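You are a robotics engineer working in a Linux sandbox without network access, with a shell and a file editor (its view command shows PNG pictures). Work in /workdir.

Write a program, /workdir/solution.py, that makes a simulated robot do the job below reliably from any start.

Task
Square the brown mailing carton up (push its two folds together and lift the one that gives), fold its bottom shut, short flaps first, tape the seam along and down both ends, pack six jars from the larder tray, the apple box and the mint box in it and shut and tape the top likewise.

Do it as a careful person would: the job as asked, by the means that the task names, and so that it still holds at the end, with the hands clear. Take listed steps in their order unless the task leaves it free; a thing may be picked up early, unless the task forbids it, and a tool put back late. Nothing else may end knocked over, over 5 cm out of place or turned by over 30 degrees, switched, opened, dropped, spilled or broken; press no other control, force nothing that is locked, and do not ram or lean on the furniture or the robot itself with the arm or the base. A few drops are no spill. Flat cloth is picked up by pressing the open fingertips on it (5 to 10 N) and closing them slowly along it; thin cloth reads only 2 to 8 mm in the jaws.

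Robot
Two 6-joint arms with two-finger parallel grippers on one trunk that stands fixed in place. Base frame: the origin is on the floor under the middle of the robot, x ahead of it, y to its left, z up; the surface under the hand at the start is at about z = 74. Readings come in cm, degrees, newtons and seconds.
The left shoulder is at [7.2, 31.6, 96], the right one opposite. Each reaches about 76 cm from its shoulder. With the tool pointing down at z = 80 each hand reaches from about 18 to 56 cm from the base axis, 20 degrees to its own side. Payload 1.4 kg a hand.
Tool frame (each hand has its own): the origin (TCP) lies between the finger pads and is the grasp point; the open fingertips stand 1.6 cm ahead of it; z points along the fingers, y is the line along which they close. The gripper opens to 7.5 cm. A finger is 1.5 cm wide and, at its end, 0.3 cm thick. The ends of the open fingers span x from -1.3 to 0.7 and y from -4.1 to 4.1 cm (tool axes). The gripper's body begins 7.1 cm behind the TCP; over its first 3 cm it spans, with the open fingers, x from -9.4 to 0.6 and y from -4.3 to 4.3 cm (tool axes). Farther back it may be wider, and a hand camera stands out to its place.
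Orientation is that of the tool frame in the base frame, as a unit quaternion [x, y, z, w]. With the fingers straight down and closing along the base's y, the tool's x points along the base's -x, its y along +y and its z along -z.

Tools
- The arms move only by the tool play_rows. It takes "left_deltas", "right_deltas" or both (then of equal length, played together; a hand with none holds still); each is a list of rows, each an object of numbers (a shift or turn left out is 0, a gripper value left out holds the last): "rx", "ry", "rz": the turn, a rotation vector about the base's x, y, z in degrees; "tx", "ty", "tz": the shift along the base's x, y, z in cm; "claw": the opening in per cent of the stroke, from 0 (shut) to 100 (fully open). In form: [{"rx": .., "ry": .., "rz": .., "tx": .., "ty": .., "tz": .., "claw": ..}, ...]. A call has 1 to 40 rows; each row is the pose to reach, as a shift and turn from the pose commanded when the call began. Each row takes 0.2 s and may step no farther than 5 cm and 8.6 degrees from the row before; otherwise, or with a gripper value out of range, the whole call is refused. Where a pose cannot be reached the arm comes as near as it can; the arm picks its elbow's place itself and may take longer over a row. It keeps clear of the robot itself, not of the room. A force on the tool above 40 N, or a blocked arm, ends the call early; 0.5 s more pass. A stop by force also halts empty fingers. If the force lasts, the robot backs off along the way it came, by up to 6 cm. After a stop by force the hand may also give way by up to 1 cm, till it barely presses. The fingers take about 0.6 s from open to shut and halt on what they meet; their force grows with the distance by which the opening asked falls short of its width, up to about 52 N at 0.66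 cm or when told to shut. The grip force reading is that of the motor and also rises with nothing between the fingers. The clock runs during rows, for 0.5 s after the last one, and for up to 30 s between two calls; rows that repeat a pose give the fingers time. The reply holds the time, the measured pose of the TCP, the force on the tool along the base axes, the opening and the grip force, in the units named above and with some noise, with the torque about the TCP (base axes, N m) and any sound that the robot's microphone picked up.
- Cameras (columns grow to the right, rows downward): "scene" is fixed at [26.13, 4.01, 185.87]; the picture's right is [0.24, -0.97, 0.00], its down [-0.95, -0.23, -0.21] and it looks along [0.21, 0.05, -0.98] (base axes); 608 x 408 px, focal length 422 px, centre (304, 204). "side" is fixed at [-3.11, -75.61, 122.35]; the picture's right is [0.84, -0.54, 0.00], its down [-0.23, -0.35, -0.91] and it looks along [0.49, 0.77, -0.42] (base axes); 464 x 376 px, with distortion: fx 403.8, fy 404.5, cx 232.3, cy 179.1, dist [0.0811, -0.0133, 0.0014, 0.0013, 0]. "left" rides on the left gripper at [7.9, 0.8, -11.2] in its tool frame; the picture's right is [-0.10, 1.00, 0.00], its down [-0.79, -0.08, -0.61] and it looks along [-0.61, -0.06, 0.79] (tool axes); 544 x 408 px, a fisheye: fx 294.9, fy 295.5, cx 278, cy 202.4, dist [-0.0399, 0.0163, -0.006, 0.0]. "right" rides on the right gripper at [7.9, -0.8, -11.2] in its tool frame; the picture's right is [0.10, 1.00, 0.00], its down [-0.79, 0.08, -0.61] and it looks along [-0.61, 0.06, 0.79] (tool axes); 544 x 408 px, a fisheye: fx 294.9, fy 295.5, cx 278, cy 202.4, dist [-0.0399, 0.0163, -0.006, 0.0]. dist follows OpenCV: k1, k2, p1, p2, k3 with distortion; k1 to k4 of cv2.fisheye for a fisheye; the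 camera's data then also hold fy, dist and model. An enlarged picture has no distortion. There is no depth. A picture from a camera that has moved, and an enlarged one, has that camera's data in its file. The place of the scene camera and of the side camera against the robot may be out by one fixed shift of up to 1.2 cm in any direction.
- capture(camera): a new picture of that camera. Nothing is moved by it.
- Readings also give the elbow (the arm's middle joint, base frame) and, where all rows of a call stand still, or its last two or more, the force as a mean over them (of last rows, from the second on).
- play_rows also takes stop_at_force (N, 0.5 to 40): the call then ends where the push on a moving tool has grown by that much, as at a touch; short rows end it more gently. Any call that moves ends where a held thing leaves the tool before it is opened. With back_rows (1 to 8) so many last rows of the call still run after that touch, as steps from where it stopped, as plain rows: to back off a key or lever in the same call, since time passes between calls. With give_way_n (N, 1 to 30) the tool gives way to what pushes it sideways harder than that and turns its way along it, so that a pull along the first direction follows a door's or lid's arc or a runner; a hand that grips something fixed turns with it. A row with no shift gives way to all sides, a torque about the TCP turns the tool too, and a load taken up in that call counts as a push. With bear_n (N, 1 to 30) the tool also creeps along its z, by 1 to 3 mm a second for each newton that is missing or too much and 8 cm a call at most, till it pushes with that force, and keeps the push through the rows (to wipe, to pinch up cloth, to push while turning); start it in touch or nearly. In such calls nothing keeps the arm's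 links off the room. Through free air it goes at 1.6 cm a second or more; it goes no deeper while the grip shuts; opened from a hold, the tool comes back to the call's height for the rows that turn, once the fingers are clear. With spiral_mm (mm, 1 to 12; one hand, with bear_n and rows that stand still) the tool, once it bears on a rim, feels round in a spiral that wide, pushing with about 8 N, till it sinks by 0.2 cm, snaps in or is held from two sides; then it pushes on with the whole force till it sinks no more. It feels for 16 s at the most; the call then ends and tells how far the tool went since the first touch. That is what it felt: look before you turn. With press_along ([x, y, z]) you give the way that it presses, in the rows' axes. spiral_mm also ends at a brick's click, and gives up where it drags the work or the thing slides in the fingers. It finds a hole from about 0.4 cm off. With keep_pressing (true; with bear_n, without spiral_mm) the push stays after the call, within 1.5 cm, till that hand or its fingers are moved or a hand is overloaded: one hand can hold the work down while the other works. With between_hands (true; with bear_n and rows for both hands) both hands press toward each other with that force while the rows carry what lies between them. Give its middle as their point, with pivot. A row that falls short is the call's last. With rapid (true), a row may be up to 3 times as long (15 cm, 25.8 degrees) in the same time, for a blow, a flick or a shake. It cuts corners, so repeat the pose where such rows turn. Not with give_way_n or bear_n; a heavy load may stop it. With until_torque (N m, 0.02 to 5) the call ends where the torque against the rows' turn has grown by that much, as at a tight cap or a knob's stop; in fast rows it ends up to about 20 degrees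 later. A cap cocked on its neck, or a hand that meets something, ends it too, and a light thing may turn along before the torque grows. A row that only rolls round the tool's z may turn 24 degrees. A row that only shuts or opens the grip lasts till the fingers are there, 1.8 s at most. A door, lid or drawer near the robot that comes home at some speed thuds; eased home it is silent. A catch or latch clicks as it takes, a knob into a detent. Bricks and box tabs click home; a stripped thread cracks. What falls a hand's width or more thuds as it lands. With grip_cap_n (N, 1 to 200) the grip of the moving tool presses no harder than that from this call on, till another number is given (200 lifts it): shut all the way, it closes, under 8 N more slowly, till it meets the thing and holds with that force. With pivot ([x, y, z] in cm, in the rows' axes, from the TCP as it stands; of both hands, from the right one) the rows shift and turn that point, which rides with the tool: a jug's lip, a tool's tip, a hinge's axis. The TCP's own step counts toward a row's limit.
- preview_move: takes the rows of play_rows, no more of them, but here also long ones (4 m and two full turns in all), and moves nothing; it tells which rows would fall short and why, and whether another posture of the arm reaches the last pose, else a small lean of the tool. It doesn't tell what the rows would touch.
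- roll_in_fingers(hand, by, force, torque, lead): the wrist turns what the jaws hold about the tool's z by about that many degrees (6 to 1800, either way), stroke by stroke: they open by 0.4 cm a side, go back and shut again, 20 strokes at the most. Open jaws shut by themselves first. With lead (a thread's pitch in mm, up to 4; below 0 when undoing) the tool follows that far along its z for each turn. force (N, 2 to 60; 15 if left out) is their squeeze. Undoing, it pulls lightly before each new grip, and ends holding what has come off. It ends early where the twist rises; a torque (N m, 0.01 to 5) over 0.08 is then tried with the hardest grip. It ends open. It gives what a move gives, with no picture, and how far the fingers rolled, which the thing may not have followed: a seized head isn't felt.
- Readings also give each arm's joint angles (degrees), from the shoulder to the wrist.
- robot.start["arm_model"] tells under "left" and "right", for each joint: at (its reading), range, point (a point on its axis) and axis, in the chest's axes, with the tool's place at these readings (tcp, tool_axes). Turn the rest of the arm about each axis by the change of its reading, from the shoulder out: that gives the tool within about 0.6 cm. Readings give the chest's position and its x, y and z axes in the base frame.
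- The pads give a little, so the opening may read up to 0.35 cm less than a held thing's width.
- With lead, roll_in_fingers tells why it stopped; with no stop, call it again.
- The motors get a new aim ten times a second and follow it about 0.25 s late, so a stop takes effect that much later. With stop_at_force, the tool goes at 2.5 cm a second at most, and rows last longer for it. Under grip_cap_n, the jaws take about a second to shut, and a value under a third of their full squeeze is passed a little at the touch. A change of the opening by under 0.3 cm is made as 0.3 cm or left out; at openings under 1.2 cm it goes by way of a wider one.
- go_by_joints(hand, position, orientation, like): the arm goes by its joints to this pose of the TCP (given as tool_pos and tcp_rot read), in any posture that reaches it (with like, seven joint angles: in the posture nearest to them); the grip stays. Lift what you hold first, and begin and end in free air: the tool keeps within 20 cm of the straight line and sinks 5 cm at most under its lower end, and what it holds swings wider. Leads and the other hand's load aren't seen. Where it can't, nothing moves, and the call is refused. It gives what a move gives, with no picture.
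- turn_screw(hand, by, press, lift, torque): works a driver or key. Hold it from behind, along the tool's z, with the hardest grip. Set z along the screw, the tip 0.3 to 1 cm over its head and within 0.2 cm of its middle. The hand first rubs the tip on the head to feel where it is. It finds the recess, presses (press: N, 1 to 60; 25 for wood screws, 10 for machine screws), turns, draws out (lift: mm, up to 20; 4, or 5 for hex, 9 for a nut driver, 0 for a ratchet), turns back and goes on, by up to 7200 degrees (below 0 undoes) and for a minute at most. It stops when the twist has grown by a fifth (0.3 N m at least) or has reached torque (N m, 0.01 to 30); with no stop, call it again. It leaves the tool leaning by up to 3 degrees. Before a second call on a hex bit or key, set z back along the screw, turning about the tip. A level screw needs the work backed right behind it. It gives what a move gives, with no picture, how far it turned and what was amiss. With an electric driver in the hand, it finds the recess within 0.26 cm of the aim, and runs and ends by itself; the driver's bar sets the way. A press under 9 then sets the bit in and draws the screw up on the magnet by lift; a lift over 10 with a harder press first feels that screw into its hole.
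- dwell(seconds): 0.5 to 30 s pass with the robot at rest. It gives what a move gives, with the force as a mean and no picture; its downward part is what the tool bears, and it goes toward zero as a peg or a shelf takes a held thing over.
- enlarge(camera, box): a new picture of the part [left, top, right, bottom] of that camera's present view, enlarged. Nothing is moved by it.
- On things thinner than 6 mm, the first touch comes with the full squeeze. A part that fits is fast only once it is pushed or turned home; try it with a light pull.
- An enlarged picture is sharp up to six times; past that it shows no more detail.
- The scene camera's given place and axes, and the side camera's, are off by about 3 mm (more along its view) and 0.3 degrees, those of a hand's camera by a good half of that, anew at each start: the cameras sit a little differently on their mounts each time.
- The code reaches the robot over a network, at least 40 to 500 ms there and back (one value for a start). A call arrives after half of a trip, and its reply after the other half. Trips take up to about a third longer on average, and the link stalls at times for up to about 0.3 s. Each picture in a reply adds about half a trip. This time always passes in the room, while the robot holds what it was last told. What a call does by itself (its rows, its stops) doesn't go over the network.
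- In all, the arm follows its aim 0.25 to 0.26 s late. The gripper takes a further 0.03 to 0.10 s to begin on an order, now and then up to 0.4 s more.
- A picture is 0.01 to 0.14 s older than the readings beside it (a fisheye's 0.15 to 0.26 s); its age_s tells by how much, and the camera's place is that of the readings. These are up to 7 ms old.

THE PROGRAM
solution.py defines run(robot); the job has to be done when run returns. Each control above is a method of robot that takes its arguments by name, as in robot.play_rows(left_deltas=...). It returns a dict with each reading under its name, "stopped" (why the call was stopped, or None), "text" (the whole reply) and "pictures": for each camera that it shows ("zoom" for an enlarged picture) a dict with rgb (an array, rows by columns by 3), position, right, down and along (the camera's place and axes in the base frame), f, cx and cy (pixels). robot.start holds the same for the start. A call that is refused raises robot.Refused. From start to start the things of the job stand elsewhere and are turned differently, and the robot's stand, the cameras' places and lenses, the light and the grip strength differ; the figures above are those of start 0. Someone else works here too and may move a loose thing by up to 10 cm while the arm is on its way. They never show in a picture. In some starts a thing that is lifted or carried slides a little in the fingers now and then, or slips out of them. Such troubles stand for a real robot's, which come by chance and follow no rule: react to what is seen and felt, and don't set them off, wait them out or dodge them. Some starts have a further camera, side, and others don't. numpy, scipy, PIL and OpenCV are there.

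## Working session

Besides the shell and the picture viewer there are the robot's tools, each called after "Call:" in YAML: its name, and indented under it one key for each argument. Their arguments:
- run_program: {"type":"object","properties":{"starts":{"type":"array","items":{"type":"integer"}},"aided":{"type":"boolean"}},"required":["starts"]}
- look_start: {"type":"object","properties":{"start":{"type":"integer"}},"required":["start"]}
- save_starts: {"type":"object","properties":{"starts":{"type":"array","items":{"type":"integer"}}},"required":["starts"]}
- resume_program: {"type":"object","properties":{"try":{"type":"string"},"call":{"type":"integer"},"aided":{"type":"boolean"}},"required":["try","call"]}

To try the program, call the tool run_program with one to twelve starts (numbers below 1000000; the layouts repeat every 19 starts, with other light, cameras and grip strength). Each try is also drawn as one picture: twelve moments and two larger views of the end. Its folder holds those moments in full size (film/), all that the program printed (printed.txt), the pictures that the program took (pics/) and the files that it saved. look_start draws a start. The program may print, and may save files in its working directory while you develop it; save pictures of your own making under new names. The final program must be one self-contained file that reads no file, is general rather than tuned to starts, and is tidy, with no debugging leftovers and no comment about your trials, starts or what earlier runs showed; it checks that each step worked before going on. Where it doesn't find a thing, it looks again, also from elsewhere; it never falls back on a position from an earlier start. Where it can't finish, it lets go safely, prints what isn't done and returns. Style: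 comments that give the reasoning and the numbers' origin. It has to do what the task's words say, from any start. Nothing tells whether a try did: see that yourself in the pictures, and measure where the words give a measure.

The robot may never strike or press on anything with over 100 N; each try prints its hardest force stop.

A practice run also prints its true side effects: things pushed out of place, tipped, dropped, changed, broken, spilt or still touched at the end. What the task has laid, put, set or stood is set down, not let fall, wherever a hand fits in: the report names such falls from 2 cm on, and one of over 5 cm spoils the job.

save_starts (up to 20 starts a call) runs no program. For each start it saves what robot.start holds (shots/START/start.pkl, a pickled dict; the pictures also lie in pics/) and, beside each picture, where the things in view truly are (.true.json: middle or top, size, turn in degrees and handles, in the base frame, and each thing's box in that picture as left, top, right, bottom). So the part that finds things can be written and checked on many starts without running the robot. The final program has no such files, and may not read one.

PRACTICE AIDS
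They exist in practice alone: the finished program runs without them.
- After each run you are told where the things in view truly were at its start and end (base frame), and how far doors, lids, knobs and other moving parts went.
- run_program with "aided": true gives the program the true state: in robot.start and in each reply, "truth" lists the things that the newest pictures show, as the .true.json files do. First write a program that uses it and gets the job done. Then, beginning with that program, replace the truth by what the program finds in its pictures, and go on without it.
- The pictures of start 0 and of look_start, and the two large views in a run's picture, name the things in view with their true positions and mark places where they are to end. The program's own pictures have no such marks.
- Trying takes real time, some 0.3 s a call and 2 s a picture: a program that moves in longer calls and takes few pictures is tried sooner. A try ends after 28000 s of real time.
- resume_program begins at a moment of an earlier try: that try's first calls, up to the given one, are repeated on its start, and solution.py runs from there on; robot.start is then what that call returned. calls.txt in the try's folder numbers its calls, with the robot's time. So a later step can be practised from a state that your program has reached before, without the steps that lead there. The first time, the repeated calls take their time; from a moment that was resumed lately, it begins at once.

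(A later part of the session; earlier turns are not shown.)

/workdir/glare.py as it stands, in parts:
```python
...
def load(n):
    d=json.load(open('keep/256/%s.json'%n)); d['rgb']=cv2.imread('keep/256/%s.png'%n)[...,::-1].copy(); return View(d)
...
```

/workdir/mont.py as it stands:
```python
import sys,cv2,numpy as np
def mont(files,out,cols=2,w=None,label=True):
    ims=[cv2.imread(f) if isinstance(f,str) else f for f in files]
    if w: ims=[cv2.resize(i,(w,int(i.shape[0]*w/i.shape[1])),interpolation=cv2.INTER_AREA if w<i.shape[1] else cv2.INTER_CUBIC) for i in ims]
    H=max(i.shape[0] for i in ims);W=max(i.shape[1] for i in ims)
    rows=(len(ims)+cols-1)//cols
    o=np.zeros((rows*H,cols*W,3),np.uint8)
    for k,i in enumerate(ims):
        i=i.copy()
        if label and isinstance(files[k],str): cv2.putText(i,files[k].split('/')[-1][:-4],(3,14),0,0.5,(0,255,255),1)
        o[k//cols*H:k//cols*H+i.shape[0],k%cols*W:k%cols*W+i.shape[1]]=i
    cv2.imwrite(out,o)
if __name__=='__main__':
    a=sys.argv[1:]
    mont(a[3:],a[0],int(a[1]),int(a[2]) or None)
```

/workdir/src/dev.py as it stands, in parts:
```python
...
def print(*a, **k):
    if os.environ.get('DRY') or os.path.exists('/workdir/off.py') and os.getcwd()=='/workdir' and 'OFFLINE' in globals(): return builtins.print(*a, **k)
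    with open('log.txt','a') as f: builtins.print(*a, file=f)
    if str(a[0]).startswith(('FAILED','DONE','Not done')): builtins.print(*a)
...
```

```bash
cd /workdir && sed -n 405,500p runs/103_start272/calls.txt | tr '\n' ';'; echo; cd runs/103_start272/pics && python3 /workdir/mont.py /workdir/v.png 4 400 458_zoom.png 465_zoom.png 469_zoom.png 483_zoom.png 486_zoom.png 515_zoom.png 517_zoom.png 548_zoom.png 550_zoom.png 581_zoom.png 583_zoom.png 714_zoom.png
```

```text
405 903.1 s play_rows;406 903.3 s enlarge;407 907.8 s play_rows;408 911.6 s play_rows;409 911.9 s enlarge;410 914.0 s play_rows;411 915.3 s play_rows;412 916.7 s play_rows;413 918.0 s play_rows;414 919.7 s play_rows;415 922.0 s play_rows;416 922.3 s enlarge;417 924.8 s play_rows;418 926.3 s play_rows;419 929.9 s play_rows;420 930.1 s enlarge;421 934.3 s play_rows;422 935.7 s play_rows;423 936.6 s play_rows;424 937.5 s play_rows;425 938.5 s play_rows;426 939.4 s play_rows;427 940.4 s play_rows;428 941.7 s play_rows;429 944.3 s play_rows;430 947.5 s play_rows;431 948.8 s play_rows;432 951.8 s play_rows;433 955.1 s play_rows;434 955.4 s enlarge;435 959.9 s play_rows;436 960.1 s enlarge;437 964.0 s play_rows;438 965.4 s play_rows;439 966.3 s play_rows;440 967.3 s play_rows;441 968.3 s play_rows;442 969.2 s play_rows;443 970.1 s play_rows;444 971.1 s play_rows;445 972.0 s play_rows;446 973.0 s play_rows;447 974.0 s play_rows;448 974.9 s play_rows;449 975.9 s play_rows;450 976.8 s play_rows;451 977.8 s play_rows;452 978.8 s play_rows;453 979.8 s play_rows;454 980.7 s play_rows;455 981.6 s play_rows;456 982.5 s play_rows;457 983.5 s play_rows;458 984.4 s play_rows;459 985.8 s play_rows;460 987.3 s play_rows;461 991.7 s play_rows;462 993.0 s play_rows;463 996.0 s play_rows;464 999.4 s play_rows;465 999.6 s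 enlarge;466 1004.5 s play_rows;467 1004.8 s enlarge;468 1008.6 s play_rows;469 1010.0 s play_rows;470 1010.9 s play_rows;471 1011.9 s play_rows;472 1013.0 s play_rows;473 1013.9 s play_rows;474 1015.0 s play_rows;475 1015.9 s play_rows;476 1016.9 s play_rows;477 1017.8 s play_rows;478 1018.8 s play_rows;479 1019.8 s play_rows;480 1020.8 s play_rows;481 1021.8 s play_rows;482 1022.7 s play_rows;483 1023.7 s play_rows;484 1024.6 s play_rows;485 1025.5 s play_rows;486 1026.5 s play_rows;487 1027.5 s play_rows;488 1028.4 s play_rows;489 1029.3 s play_rows;490 1030.7 s play_rows;491 1032.2 s play_rows;492 1036.6 s play_rows;493 1038.0 s play_rows;494 1038.9 s play_rows;495 1041.6 s play_rows;496 1045.0 s play_rows;497 1045.3 s enlarge;498 1050.2 s play_rows;499 1050.5 s enlarge;500 1054.3 s play_rows;
```

View /workdir/v.png

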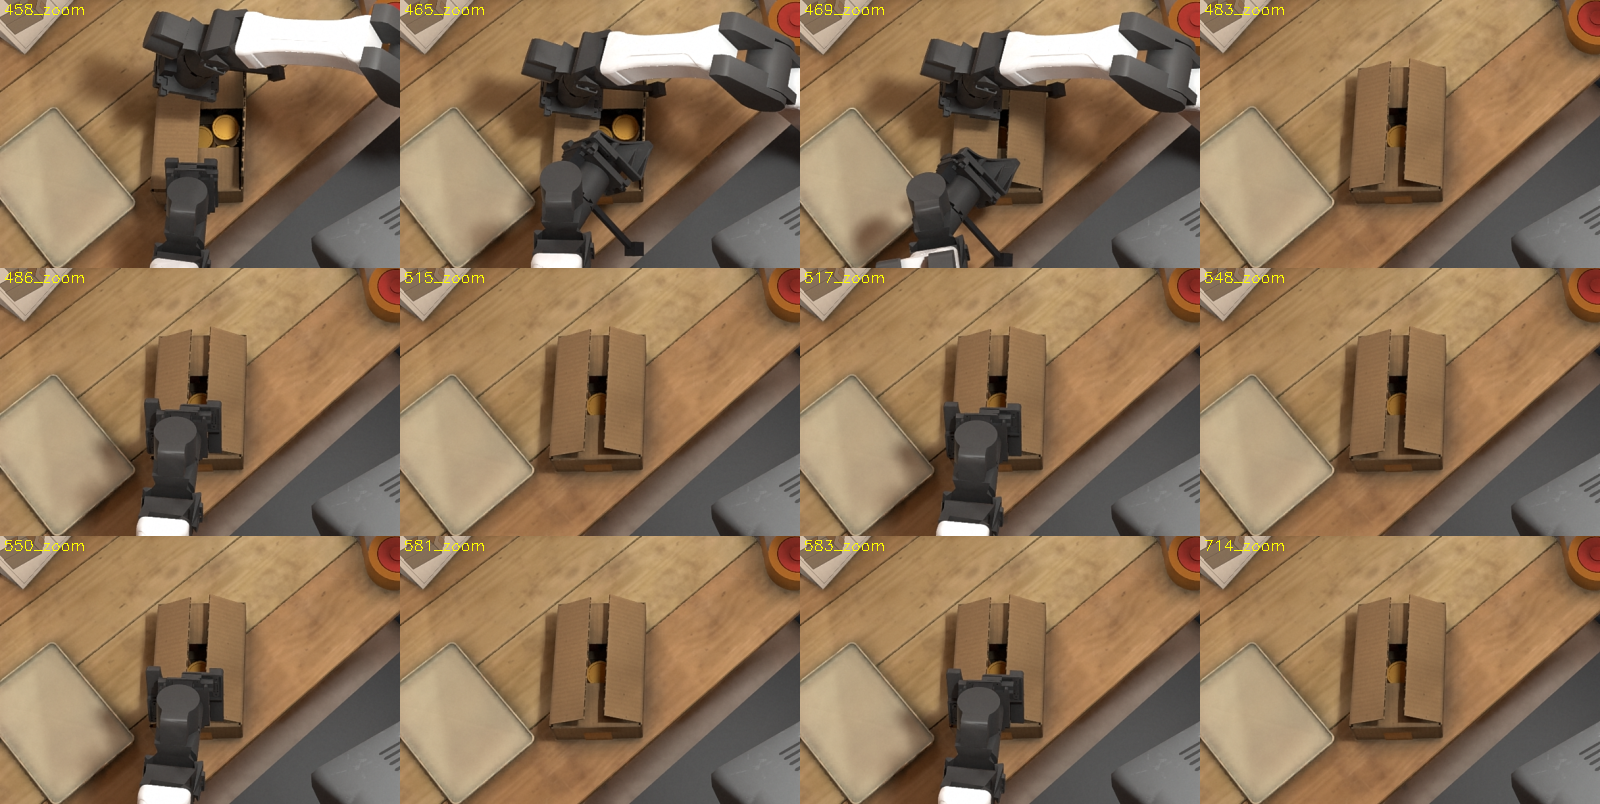

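```bash
cd /workdir && ls runs/103_start272/film; sed -n 150,300p src/dev.py; cat exp/r.py | head -30
```

```text
00_0s.png
01_31s.png
02_96s.png
03_139s.png
04_207s.png
05_290s.png
06_449s.png
07_625s.png
08_817s.png
09_960s.png
10_1120s.png
11_1303s.png
    side = np.cross(EZ, out); F = Pose(half * out + z * EZ, np.column_stack([out, side, EZ])).turned(side, -a)
    return Block(S @ F @ Pose((0.17, 0, 3.75)), (0.35, 14.4 if half > 10 else 22, 7.5))
_play2 = Rig.play
def _apart(self, tracks, **o):
    n = len(next(iter(tracks.values()))); worst = (99, 0)
    for k in range(n):
        e = {s: tracks[s][k][:2] if s in tracks else (a.aim, a.claw) for s, a in self.arms.items()}
        worst = min(worst, (apart(*[arm_balls(s, p, c * .075) for s, (p, c) in e.items()]), k))
    if worst[0] < 0.3: print('  [%d] LIMIT arms apart %.1f at row %d/%d' % (NCALL[0] + 1, *worst, n))
    return _play2(self, tracks, **o)
if os.environ.get('DRY'): Rig.play = _apart

# ---- whole-job helpers
DRY=bool(os.environ.get('DRY')); AIDED=[True]; NSEE=[0]
def _note(self,*w): print('[%d] %.0fs'%(NCALL[0],Rig.time),*[x.round(2) if isinstance(x,np.ndarray) else round(x,2) if isinstance(x,float) else x for x in w])
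Bench.note=_note
C_='brown mailing carton'
def tparts(T=None): return {x['name'][len(C_)+1:]:x for x in (Rig.truth if T is None else T) if x['name'].startswith(C_)}
def tcarton(c,T=None,off=np.zeros(3)):
    """true pose (fitted to the truth's centres and hinges), flap angles (None where unknown) and misfit of a carton"""
    T=tparts(T); up=c.height==ON_BOTTOM; which,other=('top','bottom') if up else ('bottom','top')
    names=['left','right']+(['front','back'] if up else ['back','front'])
    ang=[T[n+' '+which+' flap']['now'] if n+' '+which+' flap' in T else None for n in names]
    th=[x['now'] if 'back' not in k else 180-x['now'] for k,x in T.items() if 'wall' in k]; th=[x['now'] if 'left' not in k else 180-x['now'] for k,x in T.items() if 'wall' in k]
    skew=(90-th[0]) if th else 0.0; pts=[]; dirs=[]
    for k,n in enumerate(names):
        b=FACING[k]*(HALF_LONG if k<2 else HALF_WIDE)+(k>=2)*HALF_WIDE*math.sin(math.radians(skew))*(-EX if n=='back' else EX)*1.0
        for key,f,z in ((n+' '+which+' flap','pivot',c.height-.4*(k<2)),(n+' '+other+' flap','pivot',c.height-DEEP+.4*(k<2)),(n+' wall' if n!='front' else '','centre',c.height-DEEP/2)):
            if key in T:
                pts.append((b+z*EZ,np.array(T[key][f])+off))
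                if k>=2 and f=='pivot': dirs.append(heading(T[key]['axis']))
    if '' in T: dirs.append(T['']['yaw'] if abs(c.pose.R[2,2])>.5 else T['']['yaw'])
    if not pts: return None,ang,skew,0
    A,B=map(np.array,zip(*pts)); h0=heading(c.pose.R[:,0])
    def res(v):
        P=c.pose.shifted(vec(v[0],v[1],0)).turned(EZ,v[2]); return np.r_[(P(A)-B).ravel(),[wrap(h0+v[2]-d,180)/5 for d in dirs[:1] if abs(wrap(h0-d,180))<40],v[2]*.001]
    r=optimize.least_squares(res,np.zeros(3)); v=r.x
    return c.pose.shifted(vec(v[0],v[1],0)).turned(EZ,v[2]),ang,skew,float(np.abs(r.fun).max())
def ttube(c,T,off):
    """truth for any state: fits pose and skew to the hinge middles and wall middles"""
    P=tparts(T); up=c.height==ON_BOTTOM; which,other=('top','bottom') if up else ('bottom','top'); names=['left','right']+(['front','back'] if up else ['back','front'])
    ang=[P[n+' '+which+' flap']['now'] if n+' '+which+' flap' in P else None for n in names]
    pts=[];dirs=[]
    for k,n in enumerate(names):
        for key,f,z in ((n+' '+which+' flap','pivot',0),(n+' '+other+' flap','pivot',DEEP-.8*(k<2)),(n+' wall' if n!='front' else '','centre',DEEP/2-.4*(k<2))):
            if key in P:
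                pts.append((k,z,np.array(P[key][f])+off))
                if f=='pivot' and abs(P[key]['axis'][2])<.5: dirs.append((k,heading(P[key]['axis'])))
    if not pts: return None,ang,0
    def make(v): return c.changed(c.pose.shifted(vec(v[0],v[1],0)).turned(EZ,v[2]),skew=c.skew+v[3])
    def res(v):
        W=make(v).panels(); return np.r_[np.ravel([W[k][0](0,0,z)-p for k,z,p in pts]),[wrap(heading(W[k][0].R[:,1])-d,180)/5 for k,d in dirs],v[2]*.002,v[3]*.002]
    r=optimize.least_squares(res,np.zeros(4)); t=make(r.x); t.angles=[a if b is None else b for a,b in zip(c.angles,ang)]
    return t,ang,float(np.abs(r.fun).max())
def dump(file,view,**d):
    cv2.imwrite(file+'.png',view.rgb[...,::-1])
    pickle.dump(dict(view=_plain({k:x for k,x in view.__dict__.items() if k not in ('rgb','points','seen')}),truth=Rig.truth,**_plain(d)),open(file+'.pkl','wb'))
def _note2(self,*w):
    if w[0]!='fit': return _note(self,*w)
    view,fit=w[1:]; c=fit.carton; g=self.carton; d=g.pose.R.T@(c.middle-g.middle); o=''
    dump('see%03d'%NCALL[0],view,guess=g,fit=c,off=self.off,arms=self.rig.arms)
    if AIDED[0]:
        t,ang,bad=ttube(c,None,self.off)
        if t is not None: o='| err %s %.0f A %s sk %.0f bad %.1f'%((c.middle-t.middle)[:2].round(1),wrap(heading(c.pose.R[:,0])-heading(t.pose.R[:,0])),[None if a is None else round(a) for a in ang],t.skew,bad)
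    _note(self,'C %s%s at (%.1f %.1f %.0f) moved %s %.0f s %.0f/%.2f A %s sk %.0f'%('L' if c.lying else 'SU'[c.height==ON_BOTTOM],'T'*c.taped,*c.middle[:2],heading(c.pose.R[:,0]),d.round(1),wrap(heading(c.pose.R[:,0])-heading(g.pose.R[:,0])),fit.score,fit.share,[round(a) for a in c.angles],c.skew),o)
Bench.note=_note2; Bench.off=np.zeros(3)
def tthing(job,thing,near):
    n='red tape gun' if isinstance(thing,Gun) else 'jar' if isinstance(thing,Jar) else thing.name
    return min(truth(n),key=lambda t:np.linalg.norm(t['centre']+job.off-near),default=None)
_search=Bench.search
def _search2(self,thing,view,near,half,fallen=False):
    r=_search(self,thing,view,near,half,fallen); mid=vec(2.33,1.62,0) if isinstance(thing,Gun) else thing.middle
    t=tthing(self,thing,(r or thing.pose)(mid)) if AIDED[0] else None
    dump('find%03d'%NCALL[0],view,name=thing.name,near=near,half=half,things=self.things,true=t,off=self.off,corner=self.corner)
    _note(self,'search',thing.name,'F'*fallen,view.model or 'scene','NONE' if r is None else 'moved %s up %s'%((r(mid)-thing.pose(mid))[:2].round(1),r.R[2].round(1)),'' if t is None else '| true %s yaw %.0f tilt %s'%(np.round(t['centre']+self.off,1),t['yaw'],t.get('tilt'))+('' if r is None else ' err %s'%(r(mid)-t['centre']-self.off).round(1)))
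    return r
Bench.search=_search2
_fhg=gun_sits_right
def gun_sits_right(view,gun):
    dump('held%03d'%NCALL[0],view,gun=gun); return _fhg(view,gun)
_pack=Job.pack
def _pack2(self,side,names,slot):
    _pack(self,side,names,slot)
    if DRY or not AIDED[0]: return
    P=self.carton.pose; o=[(np.linalg.norm(P.inv()(t['centre']+self.off)[:2]-slot[:2]),P.inv()(t['centre']+self.off),t) for t in Rig.truth if t['name'] in ('jar',*BOXES)]
    if o: d,p,t=min(o,key=lambda e:e[0]); _note(self,'   true place off',p[:2]-slot[:2],'z',p[2],'tilt',t.get('tilt'))
Job.pack=_pack2
def stages(robot,first=0,last=99,run=None,fix=lambda job:0):
    AIDED[0]='truth' in robot.start
    job=begin(robot,run,str(first-1)) if run else begin(robot)
    fix(job); steps=job.steps()
    for k in range(first,min(last+1,len(steps))):
        print('=====',k,steps[k][0],'call',NCALL[0],'t %.0f'%Rig.time); t0=time.process_time(); STAGE[0]=k
        try: job.persist(steps[k][1])
        except Failed as e:
            print('FAILED',k,steps[k][0],e)
            if not DRY: snap(job.rig,vec(42,-4,82),half=30); job.give_up()
            return job
        if k==0 and not DRY:
            job.off=np.zeros(3)
            if AIDED[0]: job.off=job.flat.p-(tbox(robot.start['truth']+list(LAST.values()))@Pose((0,-7.55,0))).p
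            print('corner',job.corner,'off',job.off,{n:(t.pose.p[:2].round(1).tolist(),round(heading(t.pose.R[:,0]))) for n,t in job.things.items() if isinstance(t,Thing)})
        if k==1: print(*['%s (%.1f %.1f %.0f)'%(n,*p.p[:2],heading(p.R[:,0])) for n in ('flat','lane','standing','spot','upright','parking') for p in [getattr(job,n,None)] if p],'cpu %.0f'%(time.process_time()-t0))
        if not DRY: checkpoint(job,str(k))
    print('DONE up to',k); return job
STAGE=[0]
def find_ck(robot):
    """the newest checkpoint that this resumed start comes from"""
    import glob, re
    t=robot.start['time']; out=[]
    for f in glob.glob('/workdir/runs/*/printed.txt')+glob.glob('/workdir/runs/*/log.txt'):
        for m in re.finditer(r'CHECKPOINT (\d+) call (\d+) time ([\d.]+)',open(f).read()):
            run=f.split('/')[-2]
            if abs(float(m[3])-t)<3:
                A=pickle.load(open('/workdir/runs/%s/ck_%s.pkl'%(run,m[1]),'rb'))[1][2]['rig'][2]['arms']
                out.append((round(abs(float(m[3])-t)+sum(np.linalg.norm(A[s][2]['read'][2]['p']-robot.start[s+'_tool_pos']) for s in SIDES),2),-int(run[:3]),run,int(m[1])))
    print('RESUME',min(out)); return min(out)[2:]
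def resume(robot,last=99,fix=lambda job:0):
    try:
        if robot.start['time']<1: return stages(robot,0,last)
        run,k=find_ck(robot); return stages(robot,k+1,last,run,fix)
    except Exception as e:
        if DRY: raise
        import traceback; print(traceback.format_exc()); print('FAILED crash',repr(e))



def _ray(self, px):
    want = (np.asarray(px, float) + 0.5 - self.c) / self.f
    n = want
    if self.model == "fisheye":
        k, d = self.dist, np.linalg.norm(want, axis=-1, keepdims=True) + 1e-9
        t = d
        for _ in range(8):
            t = d / (1 + t * t * (k[0] + t * t * (k[1] + t * t * (k[2] + t * t * k[3]))))
        n = want / d * np.tan(np.minimum(t, 1.55))
    elif self.model:
        for _ in range(8):
            n = n + want - self._bend(n)
    return np.concatenate([n, np.ones_like(n[..., :1])], -1) @ self.pose.R.T

def _at_height(self, px, z):
    d = self.ray(px)
    return self.pose.p + d * ((z - self.pose.p[2]) / d[..., 2])[..., None]

View.ray,View.at_height=_ray,_at_height
def fix(job):
    if not hasattr(job,'spot'): job.spot=place(42,-6,115); job.upright=place(38,-2,126)
def run(robot):
    resume(robot,99,fix)
```

```bash
cd /workdir && cat src/a_base.py
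```

```text
"""Squares a flat carton up, folds and tapes its bottom, packs it, and folds and tapes its top.

Lengths are in cm, angles in degrees and forces in N. Sizes of the things were measured in pictures; their places are
found anew at each start. Both arms are first calibrated against the scene camera, whose frame all poses are then in.
Every step looks at what it has done, and is begun again from how things then stand if that is not what it should be.
"""
import collections
import contextlib
import functools
import itertools
import math
import re

import cv2
import numpy as np
from scipy import ndimage, optimize, spatial
from scipy.spatial.transform import Rotation

TABLE = 74.0
EX, EY, EZ = np.eye(3)
SIDES = ("left", "right")

# The carton, outside: long and short walls, their height, and the flaps (half a short wall).
LONG, WIDE, DEEP, FLAP, CARD = 22.0, 15.0, 9.6, 7.5, 0.35
FLAT_LONG, FLAT_WIDE = LONG + WIDE + 0.1, DEEP + 2 * FLAP + 0.2

TAPE_WIDTH = 4.8
STROKE = 7.5                      # the gripper's widest opening
TIP = np.array([-0.3, 0, 1.6])    # middle of the shut fingertips in the tool's frame


class Failed(Exception):
    """A step did not work, or was broken off by something unforeseen."""


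# ------------------------------------------------------------------ geometry

def vec(*a):
    return np.array(a, float)


def unit(v):
    v = np.asarray(v, float)
    return v / np.linalg.norm(v)


def rot(axis, deg):
    return cv2.Rodrigues(unit(axis) * math.radians(deg))[0]


def rotvec(R):
    """Rotation vector in degrees."""
    return np.degrees(Rotation.from_matrix(R).as_rotvec())


def from_rotvec(v):
    return cv2.Rodrigues(np.radians(v))[0]


def heading(v):
    return math.degrees(math.atan2(v[1], v[0]))


def level(deg):
    return vec(math.cos(math.radians(deg)), math.sin(math.radians(deg)), 0)


def wrap(a, period=360.0):
    return (a + period / 2) % period - period / 2


class Pose:
    """A rigid frame: origin p and axes R (columns)."""

    def __init__(self, p=(0, 0, 0), R=None):
        self.p = np.array(p, float)
        self.R = np.eye(3) if R is None else np.array(R, float)

    def __matmul__(self, other):
        return Pose(self.p + self.R @ other.p, self.R @ other.R)

    def __call__(self, *pts):
        pts = np.array(pts[0] if len(pts) == 1 else pts, float)
        return pts @ self.R.T + self.p

    def inv(self):
        return Pose(-self.R.T @ self.p, self.R.T)

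    def shifted(self, v):
        return Pose(self.p + v, self.R)

    def turned(self, axis, deg, about=None):
        about = self.p if about is None else about
        Q = rot(axis, deg)
        return Pose(about + Q @ (self.p - about), Q @ self.R)

    def toward(self, other, t):
        return Pose(self.p + t * (other.p - self.p), from_rotvec(t * rotvec(other.R @ self.R.T)) @ self.R)

    def gap(self, other):
        """Distance (cm) and angle (degrees) to another pose."""
        return np.linalg.norm(other.p - self.p), np.linalg.norm(rotvec(other.R @ self.R.T))


def change(a, b):
    """How far two poses are apart; 8 degrees count as 1 cm."""
    distance, angle = a.gap(b)
    return distance + angle / 8


def tip_at(point, R, tip=TIP):
    """The pose with these axes that puts one of its own points, as a rule the fingertips, at a place."""
    return Pose(point - R @ tip, R)


def place(x, y, yaw, z=TABLE):
    return Pose((x, y, z), rot(EZ, yaw))


def tool_axes(z, x):
    """Tool axes with the fingers along z and the camera side as near to x as can be."""
    z = unit(z)
    x = unit(np.asarray(x, float) - z * np.dot(x, z))
    return np.column_stack([x, np.cross(z, x), z])


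def down(yaw=0.0, lean=0.0, toward=None):
    """Fingers down, the camera behind them as seen along the heading yaw; lean tips them toward that or another heading."""
    return rot(level(90 + (yaw if toward is None else toward)), -lean) @ rot(EZ, yaw) @ np.diag([-1.0, 1.0, -1.0])


# ---------------------------------------------------------------- kinematics
# Link lengths as robot.start["arm_model"] gives them with the arm turned to its zero posture.
SHOULDER_Z, SHOULDER_OUT, UPPER = 96.0, 2.0, 26.4
FORE, FORE_BEND = math.hypot(24.5, 6.0), math.degrees(math.atan2(6.0, 24.5))
WRIST, WRIST_TO_TCP = 7.4, vec(4.4, 0, 16.63)
# A straight elbow may snap over to its other side and stay there, so it is always kept bent by 8 degrees.
REACH = math.sqrt(UPPER ** 2 + FORE ** 2 + 2 * UPPER * FORE * math.cos(math.radians(8)))
LIMITS = np.array([[-148, 173], [-88, 118], [FORE_BEND + 6, 175], [-88, 88], [2, 178], [-118, 118]], float)


def hand_sign(side):
    return 1.0 if side == "left" else -1.0


def arm_frames(side, q):
    """Shoulder, elbow, wrist-pitch and wrist-centre points and the tool's pose at the joint angles q."""
    s = hand_sign(side)
    R = rot(EZ, -s * q[0])
    shoulder = vec(6, 30 * s, SHOULDER_Z) + R @ vec(SHOULDER_OUT, 0, 0)
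    R = R @ rot(EY, q[1])
    elbow = shoulder + R @ vec(0, 0, UPPER)
    R = R @ rot(EY, q[2] - 90)
    pitch = elbow + R @ vec(24.5, 0, 6.0)
    R = R @ rot(EY, q[3])
    centre = pitch + R @ vec(WRIST, 0, 0)
    R = R @ rot(EZ, s * (q[4] - 90)) @ rot(EX, -s * q[5]) @ rot(EY, 90)
    return shoulder, elbow, pitch, centre, Pose(centre + R @ WRIST_TO_TCP, R)


def solve_arm(side, pose):
    """Joint angles for a tool pose and their least room (degrees) to a limit; the room is negative out of reach."""
    s = hand_sign(side)
    w = pose.p - pose.R @ WRIST_TO_TCP - vec(6, 30 * s, SHOULDER_Z)
    yaw = heading(w)
    R = rot(EZ, -yaw) @ pose.R
    z = R[:, 2]
    tilt = math.degrees(math.atan2(-z[2], z[0]))
    if tilt < -120:
        tilt += 360
    swing = math.degrees(math.asin(np.clip(z[1], -1, 1)))
    x = (rot(EY, tilt) @ rot(EZ, swing)).T @ R[:, 0]
    roll = math.degrees(math.atan2(x[1], -x[2]))
    r = math.hypot(w[0], w[1]) - SHOULDER_OUT - WRIST * math.cos(math.radians(tilt))
    h = w[2] + WRIST * math.sin(math.radians(tilt))
    d = math.hypot(r, h)
    short = max(d - REACH, 0.0)
    d = min(max(d, 2.0), REACH)
    inner = math.degrees(math.acos((UPPER ** 2 + FORE ** 2 - d * d) / (2 * UPPER * FORE)))
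    lift = math.degrees(math.atan2(r, h) - math.acos((UPPER ** 2 + d * d - FORE ** 2) / (2 * UPPER * d)))
    bend = 180 - inner + FORE_BEND
    q = vec(-s * yaw, lift, bend, tilt - lift - bend + 90, 90 + s * swing, -s * roll)
    # A nearly straight elbow is a limit too: 12 degrees from straight is counted as none to spare.
    room = min(np.min(q - LIMITS[:, 0]), np.min(LIMITS[:, 1] - q), 168 - inner - 10 * short)
    return q, room


def glide(side, a, b):
    """Poses along the straight line between two postures; unlike a straight line of the tool it meets no joint limit."""
    qa, qb = solve_arm(side, a)[0], solve_arm(side, b)[0]
    distance, angle = a.gap(b)
    n = math.ceil(max(np.abs(qb - qa).max() / 7.5, distance / 3.8, angle / 7.5, 0.1))
    return [arm_frames(side, qa + k / n * (qb - qa))[-1] for k in range(1, n)] + [b]


def eased(side, pose, about=None, room=6):
    """The pose, with the fingers tipped away from the shoulder as far as it takes to reach it."""
    across = level(90 + heading(pose.p - vec(6, 30 * hand_sign(side), 0)))
    poses = [pose.turned(across, -lean, about) for lean in range(0, 61, 4)]
    return max(poses, key=lambda p: min(solve_arm(side, p)[1], room))


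# -------------------------------------------------------------------- shapes

def chain(a, b, radius):
    """Balls (rows of x, y, z, radius) along a line."""
    n = 2 + int(np.linalg.norm(np.subtract(b, a)) / max(radius, 1.0))
    return np.column_stack([np.linspace(a, b, n), np.full(n, radius)])


def ring(middle, radius, n, size):
    return np.array([[*(middle + radius * level(360 * k / n)), size] for k in range(n)])


@functools.lru_cache(64)
def hand_shape(gap):
    """The gripper as balls in the tool's frame, as measured in side views; gap is its opening."""
    parts = [chain((-4.4, 0, -10), (-4.4, 0, -15), 2.9), chain((-4.4, 0, -17), (-4.4, 0, -17), 4.2),
             chain((-1.6, 0, -13.1), (7, 0, -13.1), 0.9), chain((8.5, -1, -12.6), (8.5, 1, -12.6), 1.6)]
    for s in (-1, 1):
        for z, back, thick in ((1.5, -0.5, 0.2), (0.7, -1.3, 0.35), (-0.3, -2.2, 0.5), (-1.5, -3.4, 0.8),
                               (-2.8, -4.9, 1.25), (-4.0, -6.4, 1.7)):
            y, r = s * (gap + thick) / 2, thick / 2
            parts.append(chain((0.6 - r, y, z), (back + r, y, z), r))
        parts.append(chain((-8.5, s * (gap / 2 + 1.15), -5.9), (-0.6, s * (gap / 2 + 1.15), -5.9), 1.15))
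        parts += [chain((-8.5, s * y, -8.0), (-0.3, s * y, -8.0), 0.9) for y in (1.1, 3.4)]
    return np.vstack(parts)


def arm_shape(side, pose):
    """The links from the shoulder to the wrist as balls, as measured in pictures; the forearm is cranked at the elbow."""
    q = solve_arm(side, pose)[0]
    shoulder, elbow, pitch, centre, _ = arm_frames(side, q)
    across = level(90 - hand_sign(side) * q[0])
    crank = pitch - 19 * rot(across, FORE_BEND) @ unit(pitch - elbow)
    motor = np.cross(unit(centre - pitch), across)
    return np.vstack([chain(shoulder, elbow, 3.6), chain(crank, pitch, 3.5), chain(pitch, centre + 3 * motor, 3.4),
                      chain(centre + 3 * motor, centre + 6 * motor, 3.4)]
                     + [chain(elbow + s * across, crank + s * across, 3.2) for s in (-2, 2)])


def arm_and_hand(side, pose, claw):
    return np.vstack([placed(pose, hand_shape(round(STROKE * claw / 100, 1))), arm_shape(side, pose)])


def own_room(side, pose):
    """How far a hand is from its own arm's foot and upper link, and its wrist from the stand, less the gap that the
    robot keeps from them."""
    shoulder, elbow, pitch, centre, _ = arm_frames(side, solve_arm(side, pose)[0])
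    own = np.vstack([chain(shoulder - 12 * EZ, shoulder, 5), chain(shoulder, elbow, 5)])
    return min(Balls(own).distance(placed(pose, hand_shape(STROKE))), STAND.distance(chain(pitch, centre, 6.5)))


def lattice(low, high, pitch=2.0):
    """Points that fill a box, as balls of no size."""
    axes = [np.linspace(a, b, 1 + math.ceil((b - a) / pitch)) for a, b in zip(low, high)]
    return np.array(list(itertools.product(*axes, [0.0])))


def placed(pose, balls):
    return np.column_stack([pose(balls[:, :3]), balls[:, 3]])


class Block:
    """A box-shaped obstacle."""

    def __init__(self, pose, size):
        self.pose, self.half = pose, np.array(size, float) / 2

    def distance(self, balls):
        d = np.abs(self.pose.inv()(balls[:, :3])) - self.half
        return np.min(np.linalg.norm(np.maximum(d, 0), axis=1) + np.minimum(d.max(1), 0) - balls[:, 3])


class Balls:
    """An obstacle made of balls."""

    def __init__(self, balls):
        self.balls = balls

    def distance(self, balls):
        return np.min(spatial.distance.cdist(self.balls[:, :3], balls[:, :3]) - self.balls[:, 3:] - balls[:, 3])


STAND = Block(Pose((0, 0, 80)), (32, 86, 8))      # the plate that carries both arms


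# ------------------------------------------------------------------- cameras

class View:
    """One picture with the data of its camera."""

    def __init__(self, pic):
        self.rgb = np.asarray(pic["rgb"])
        self.pose = Pose(pic["position"], Rotation.from_matrix(
            np.column_stack([pic["right"], pic["down"], pic["along"]])).as_matrix())
        self.f = vec(pic["f"], pic.get("fy", pic["f"]))
        self.c = vec(pic["cx"], pic["cy"])
        self.model = pic.get("model")
        self.dist = np.array(pic.get("dist", np.zeros(5)), float)

    def _bend(self, n):
        r2 = np.sum(n * n, -1, keepdims=True)
        k = self.dist
        if self.model == "fisheye":
            r = np.sqrt(r2) + 1e-9
            t = np.arctan(r)
            return n / r * t * (1 + t * t * (k[0] + t * t * (k[1] + t * t * (k[2] + t * t * k[3]))))
        if self.model:
            x, y = n[..., :1], n[..., 1:]
            skew = np.concatenate([2 * k[2] * x * y + k[3] * (r2 + 2 * x * x),
                                   k[2] * (r2 + 2 * y * y) + 2 * k[3] * x * y], -1)
            return n * (1 + r2 * (k[0] + r2 * (k[1] + r2 * k[4]))) + skew
        return n

    def pixel(self, pts):
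        """Pixel (column, row; whole numbers at pixel middles) of base-frame points."""
        c = (np.asarray(pts, float) - self.pose.p) @ self.pose.R
        return self._bend(c[..., :2] / np.maximum(c[..., 2:], 1e-3)) * self.f + self.c - 0.5
```

```bash
cd /workdir/runs/103_start272 && python3 /workdir/mont.py /workdir/v.png 2 800 film/09_960s.png film/10_1120s.png pics/161_right.png pics/716_right.png; python3 - <<'E'
import json
for n in ('046_right','161_right','716_right'):
    d=json.load(open('pics/%s.json'%n)); print(n,{k:d[k] for k in d if k in('position','along','right','down')})
E
cat /workdir/off.py; cat /workdir/dry.py | head -120; sed -n 140,160p calls.txt | tr '\n' ';'
```

```text
046_right {'position': [36.46, -40.46, 89.32], 'right': [-0.0596, 0.9477, 0.3134], 'down': [0.4889, -0.2459, 0.837], 'along': [0.8703, 0.2031, -0.4487]}
161_right {'position': [33.66, -46.1, 93.74], 'right': [0.6083, -0.7918, -0.0539], 'down': [-0.5935, -0.4989, 0.6316], 'along': [-0.527, -0.3522, -0.7734]}
716_right {'position': [15.65, -58.7, 90.31], 'right': [-0.5898, 0.8076, 0.0052], 'down': [0.3883, 0.2781, 0.8786], 'along': [0.7081, 0.5202, -0.4775]}
import glob,pickle
OFFLINE=1
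for f in sorted(glob.glob('/workdir/src/[a-z]_*.py'))+['/workdir/src/dev.py']: exec(open(f).read())
np.set_printoptions(precision=2, suppress=True, linewidth=200)
def mkview(d):
    v=View.__new__(View); v.__dict__.update(d); v.pose=Pose(*d['pose']); return v
def save(name, v):
    cv2.imwrite(name, cv2.cvtColor(v.rgb if isinstance(v, View) else v, cv2.COLOR_RGB2BGR))
def loadpic(path):
    import json
    d=json.load(open(path+'.json')); d['rgb']=cv2.cvtColor(cv2.imread(path+'.png'),cv2.COLOR_BGR2RGB); return View(d)
def ortho(v,z,x0,x1,y0,y1,res):
    X,Y=np.meshgrid(np.arange(x1,x0,-res),np.arange(y1,y0,-res),indexing='ij')
    P=np.stack([X,Y,np.full_like(X,z)],-1)
    px=v.pixel(P).astype(np.float32)
    ok=(((P-v.pose.p)@v.pose.R)[...,2]>1)&(px[...,0]>=0)&(px[...,1]>=0)&(px[...,0]<v.rgb.shape[1]-1)&(px[...,1]<v.rgb.shape[0]-1)
    return cv2.remap(v.rgb,px[...,0],px[...,1],cv2.INTER_LINEAR)*ok[...,None].astype(np.uint8),ok
def mkbench(d):
    b=BenchMap.__new__(BenchMap); b.__dict__.update(d); b.pose=Pose(*d['pose']); b.points=grid(Pose((0,0,TABLE)),b.XS,b.YS,b.RES); return b
def benches():
    import json
    for f in sorted(glob.glob('/workdir/runs/005*/data.pkl'))+sorted(glob.glob('/workdir/runs/004*/data.pkl')):
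        s=int(f.split('start')[1].split('/')[0]); D=pickle.load(open(f,'rb'))
        b=mkbench(D['map']) if 'map' in D else BenchMap([mkview(t) for t in D['tiles']])
        yield s,b,json.load(open(f'/workdir/shots/{s%19}/pics/000_scene.true.json'))['things']
def loadsee(path):
    D=pickle.load(open(path+'.pkl','rb')); v=View.__new__(View); v.__dict__.update(_live(D['view'])); v.rgb=cv2.imread(path+'.png')[...,::-1].copy()
    return v,{k:_live(x) for k,x in D.items() if k!='view'}
def drawballs(v,img,balls,col):
    m=np.zeros(img.shape[:2],np.uint8)
    for b in balls: cv2.circle(m,tuple(int(round(c*8)) for c in v.pixel(b[:3])),int(8*b[3]*cm_in_pixels(v,b[:3])),1,-1,shift=3)
    cv2.drawContours(img,cv2.findContours(m,cv2.RETR_LIST,cv2.CHAIN_APPROX_NONE)[0],-1,col,1)
"""dry run of solution.py on a kinematic mock (resume experiments only): crashes and LIMIT warnings."""
import runpy, pickle, os, sys, json, numpy as np, re, glob
from scipy.spatial.transform import Rotation
os.environ['DRY']='1'; os.makedirs('/tmp/dry', exist_ok=True)
G = runpy.run_path('/workdir/solution.py'); G = G['run'].__globals__
S = pickle.load(open('/workdir/shots/2/start.pkl', 'rb'))
T = json.load(open('/workdir/shots/2/pics/000_scene.true.json'))['things']
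GUN = dict(name='red tape gun', centre=[53.1,-31.4,76.9], yaw=15.0, tilt=0)
class Mock:
    class Refused(Exception): pass
    start = dict(S, truth=T)
    def __init__(s): s.t = 0; s.told = None
    def reply(s):
        r = dict(stopped=None, text='', time=s.t, truth=(G['Rig'].truth or T) + ([] if G['truth']('red tape gun') else [GUN]), pictures={})
        for k, a in s.rig.arms.items():
            p = s.told[k]; q = G['solve_arm'](k, p)[0]
            r.update({k+'_joint angles': np.insert(q, 2, 0), k+'_tool_pos': p.p, k+'_tcp_rot': Rotation.from_matrix(p.R).as_quat(), k+'_ft_force': [0,0,7], k+'_moment': [0,0,0], k+'_finger_gap': s.claw[k]*.075, k+'_finger_force': 0})
        return r
    def play_rows(s, **a):
        for k in ('left', 'right'):
            rows = a.get(k+'_deltas')
            if not rows: continue
            p0 = last = s.told[k]; assert len(rows) <= 40
            for r in rows:
                p = G['Pose'](p0.p + [r['tx'], r['ty'], r['tz']], G['from_rotvec']([r['rx'], r['ry'], r['rz']]) @ p0.R)
                d, an = last.gap(p); assert d <= 5 and an <= 8.6, (d, an); last = p
            s.told[k] = last; s.claw[k] = r['claw']; n = len(rows)
        s.t += 0.2*n + 0.7
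        return s.reply()
    def dwell(s, seconds): s.t += seconds; return s.reply()
    def capture(s, camera): return dict(pictures={camera: S['pictures'][camera]}, stopped=None)
    def enlarge(s, camera, box): return dict(pictures={'zoom': S['pictures'][camera]}, stopped=None)
m = Mock(); b = G['begin']
def begin(*a, **k):
    j = b(*a, **k); m.rig = j.rig; m.told = {k: x.told for k, x in j.rig.arms.items()}; m.claw = {k: x.claw for k, x in j.rig.arms.items()}
    return j
G['begin'] = begin
os.chdir('/tmp/dry')
import io, contextlib
buf = io.StringIO()
try:
    with contextlib.redirect_stdout(buf): G['run'](m)
finally:
    L = [l for l in buf.getvalue().split('\n') if 'LIMIT' in l or len(sys.argv) > 1]
    print('\n'.join(L[:25 if len(sys.argv) == 1 else 200])); print('dry time %.0f' % m.t)
140 317.9 s capture;141 320.3 s play_rows;142 321.5 s play_rows;143 323.6 s play_rows;144 325.2 s play_rows;145 328.3 s play_rows;146 329.5 s play_rows;147 331.2 s play_rows;148 333.9 s play_rows;149 335.9 s play_rows;150 337.6 s play_rows;151 339.0 s play_rows;152 340.3 s play_rows;153 343.1 s play_rows;154 345.6 s play_rows;155 349.0 s play_rows;156 350.5 s play_rows;157 352.1 s play_rows;158 353.4 s play_rows;159 354.9 s play_rows;160 356.3 s play_rows;
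```

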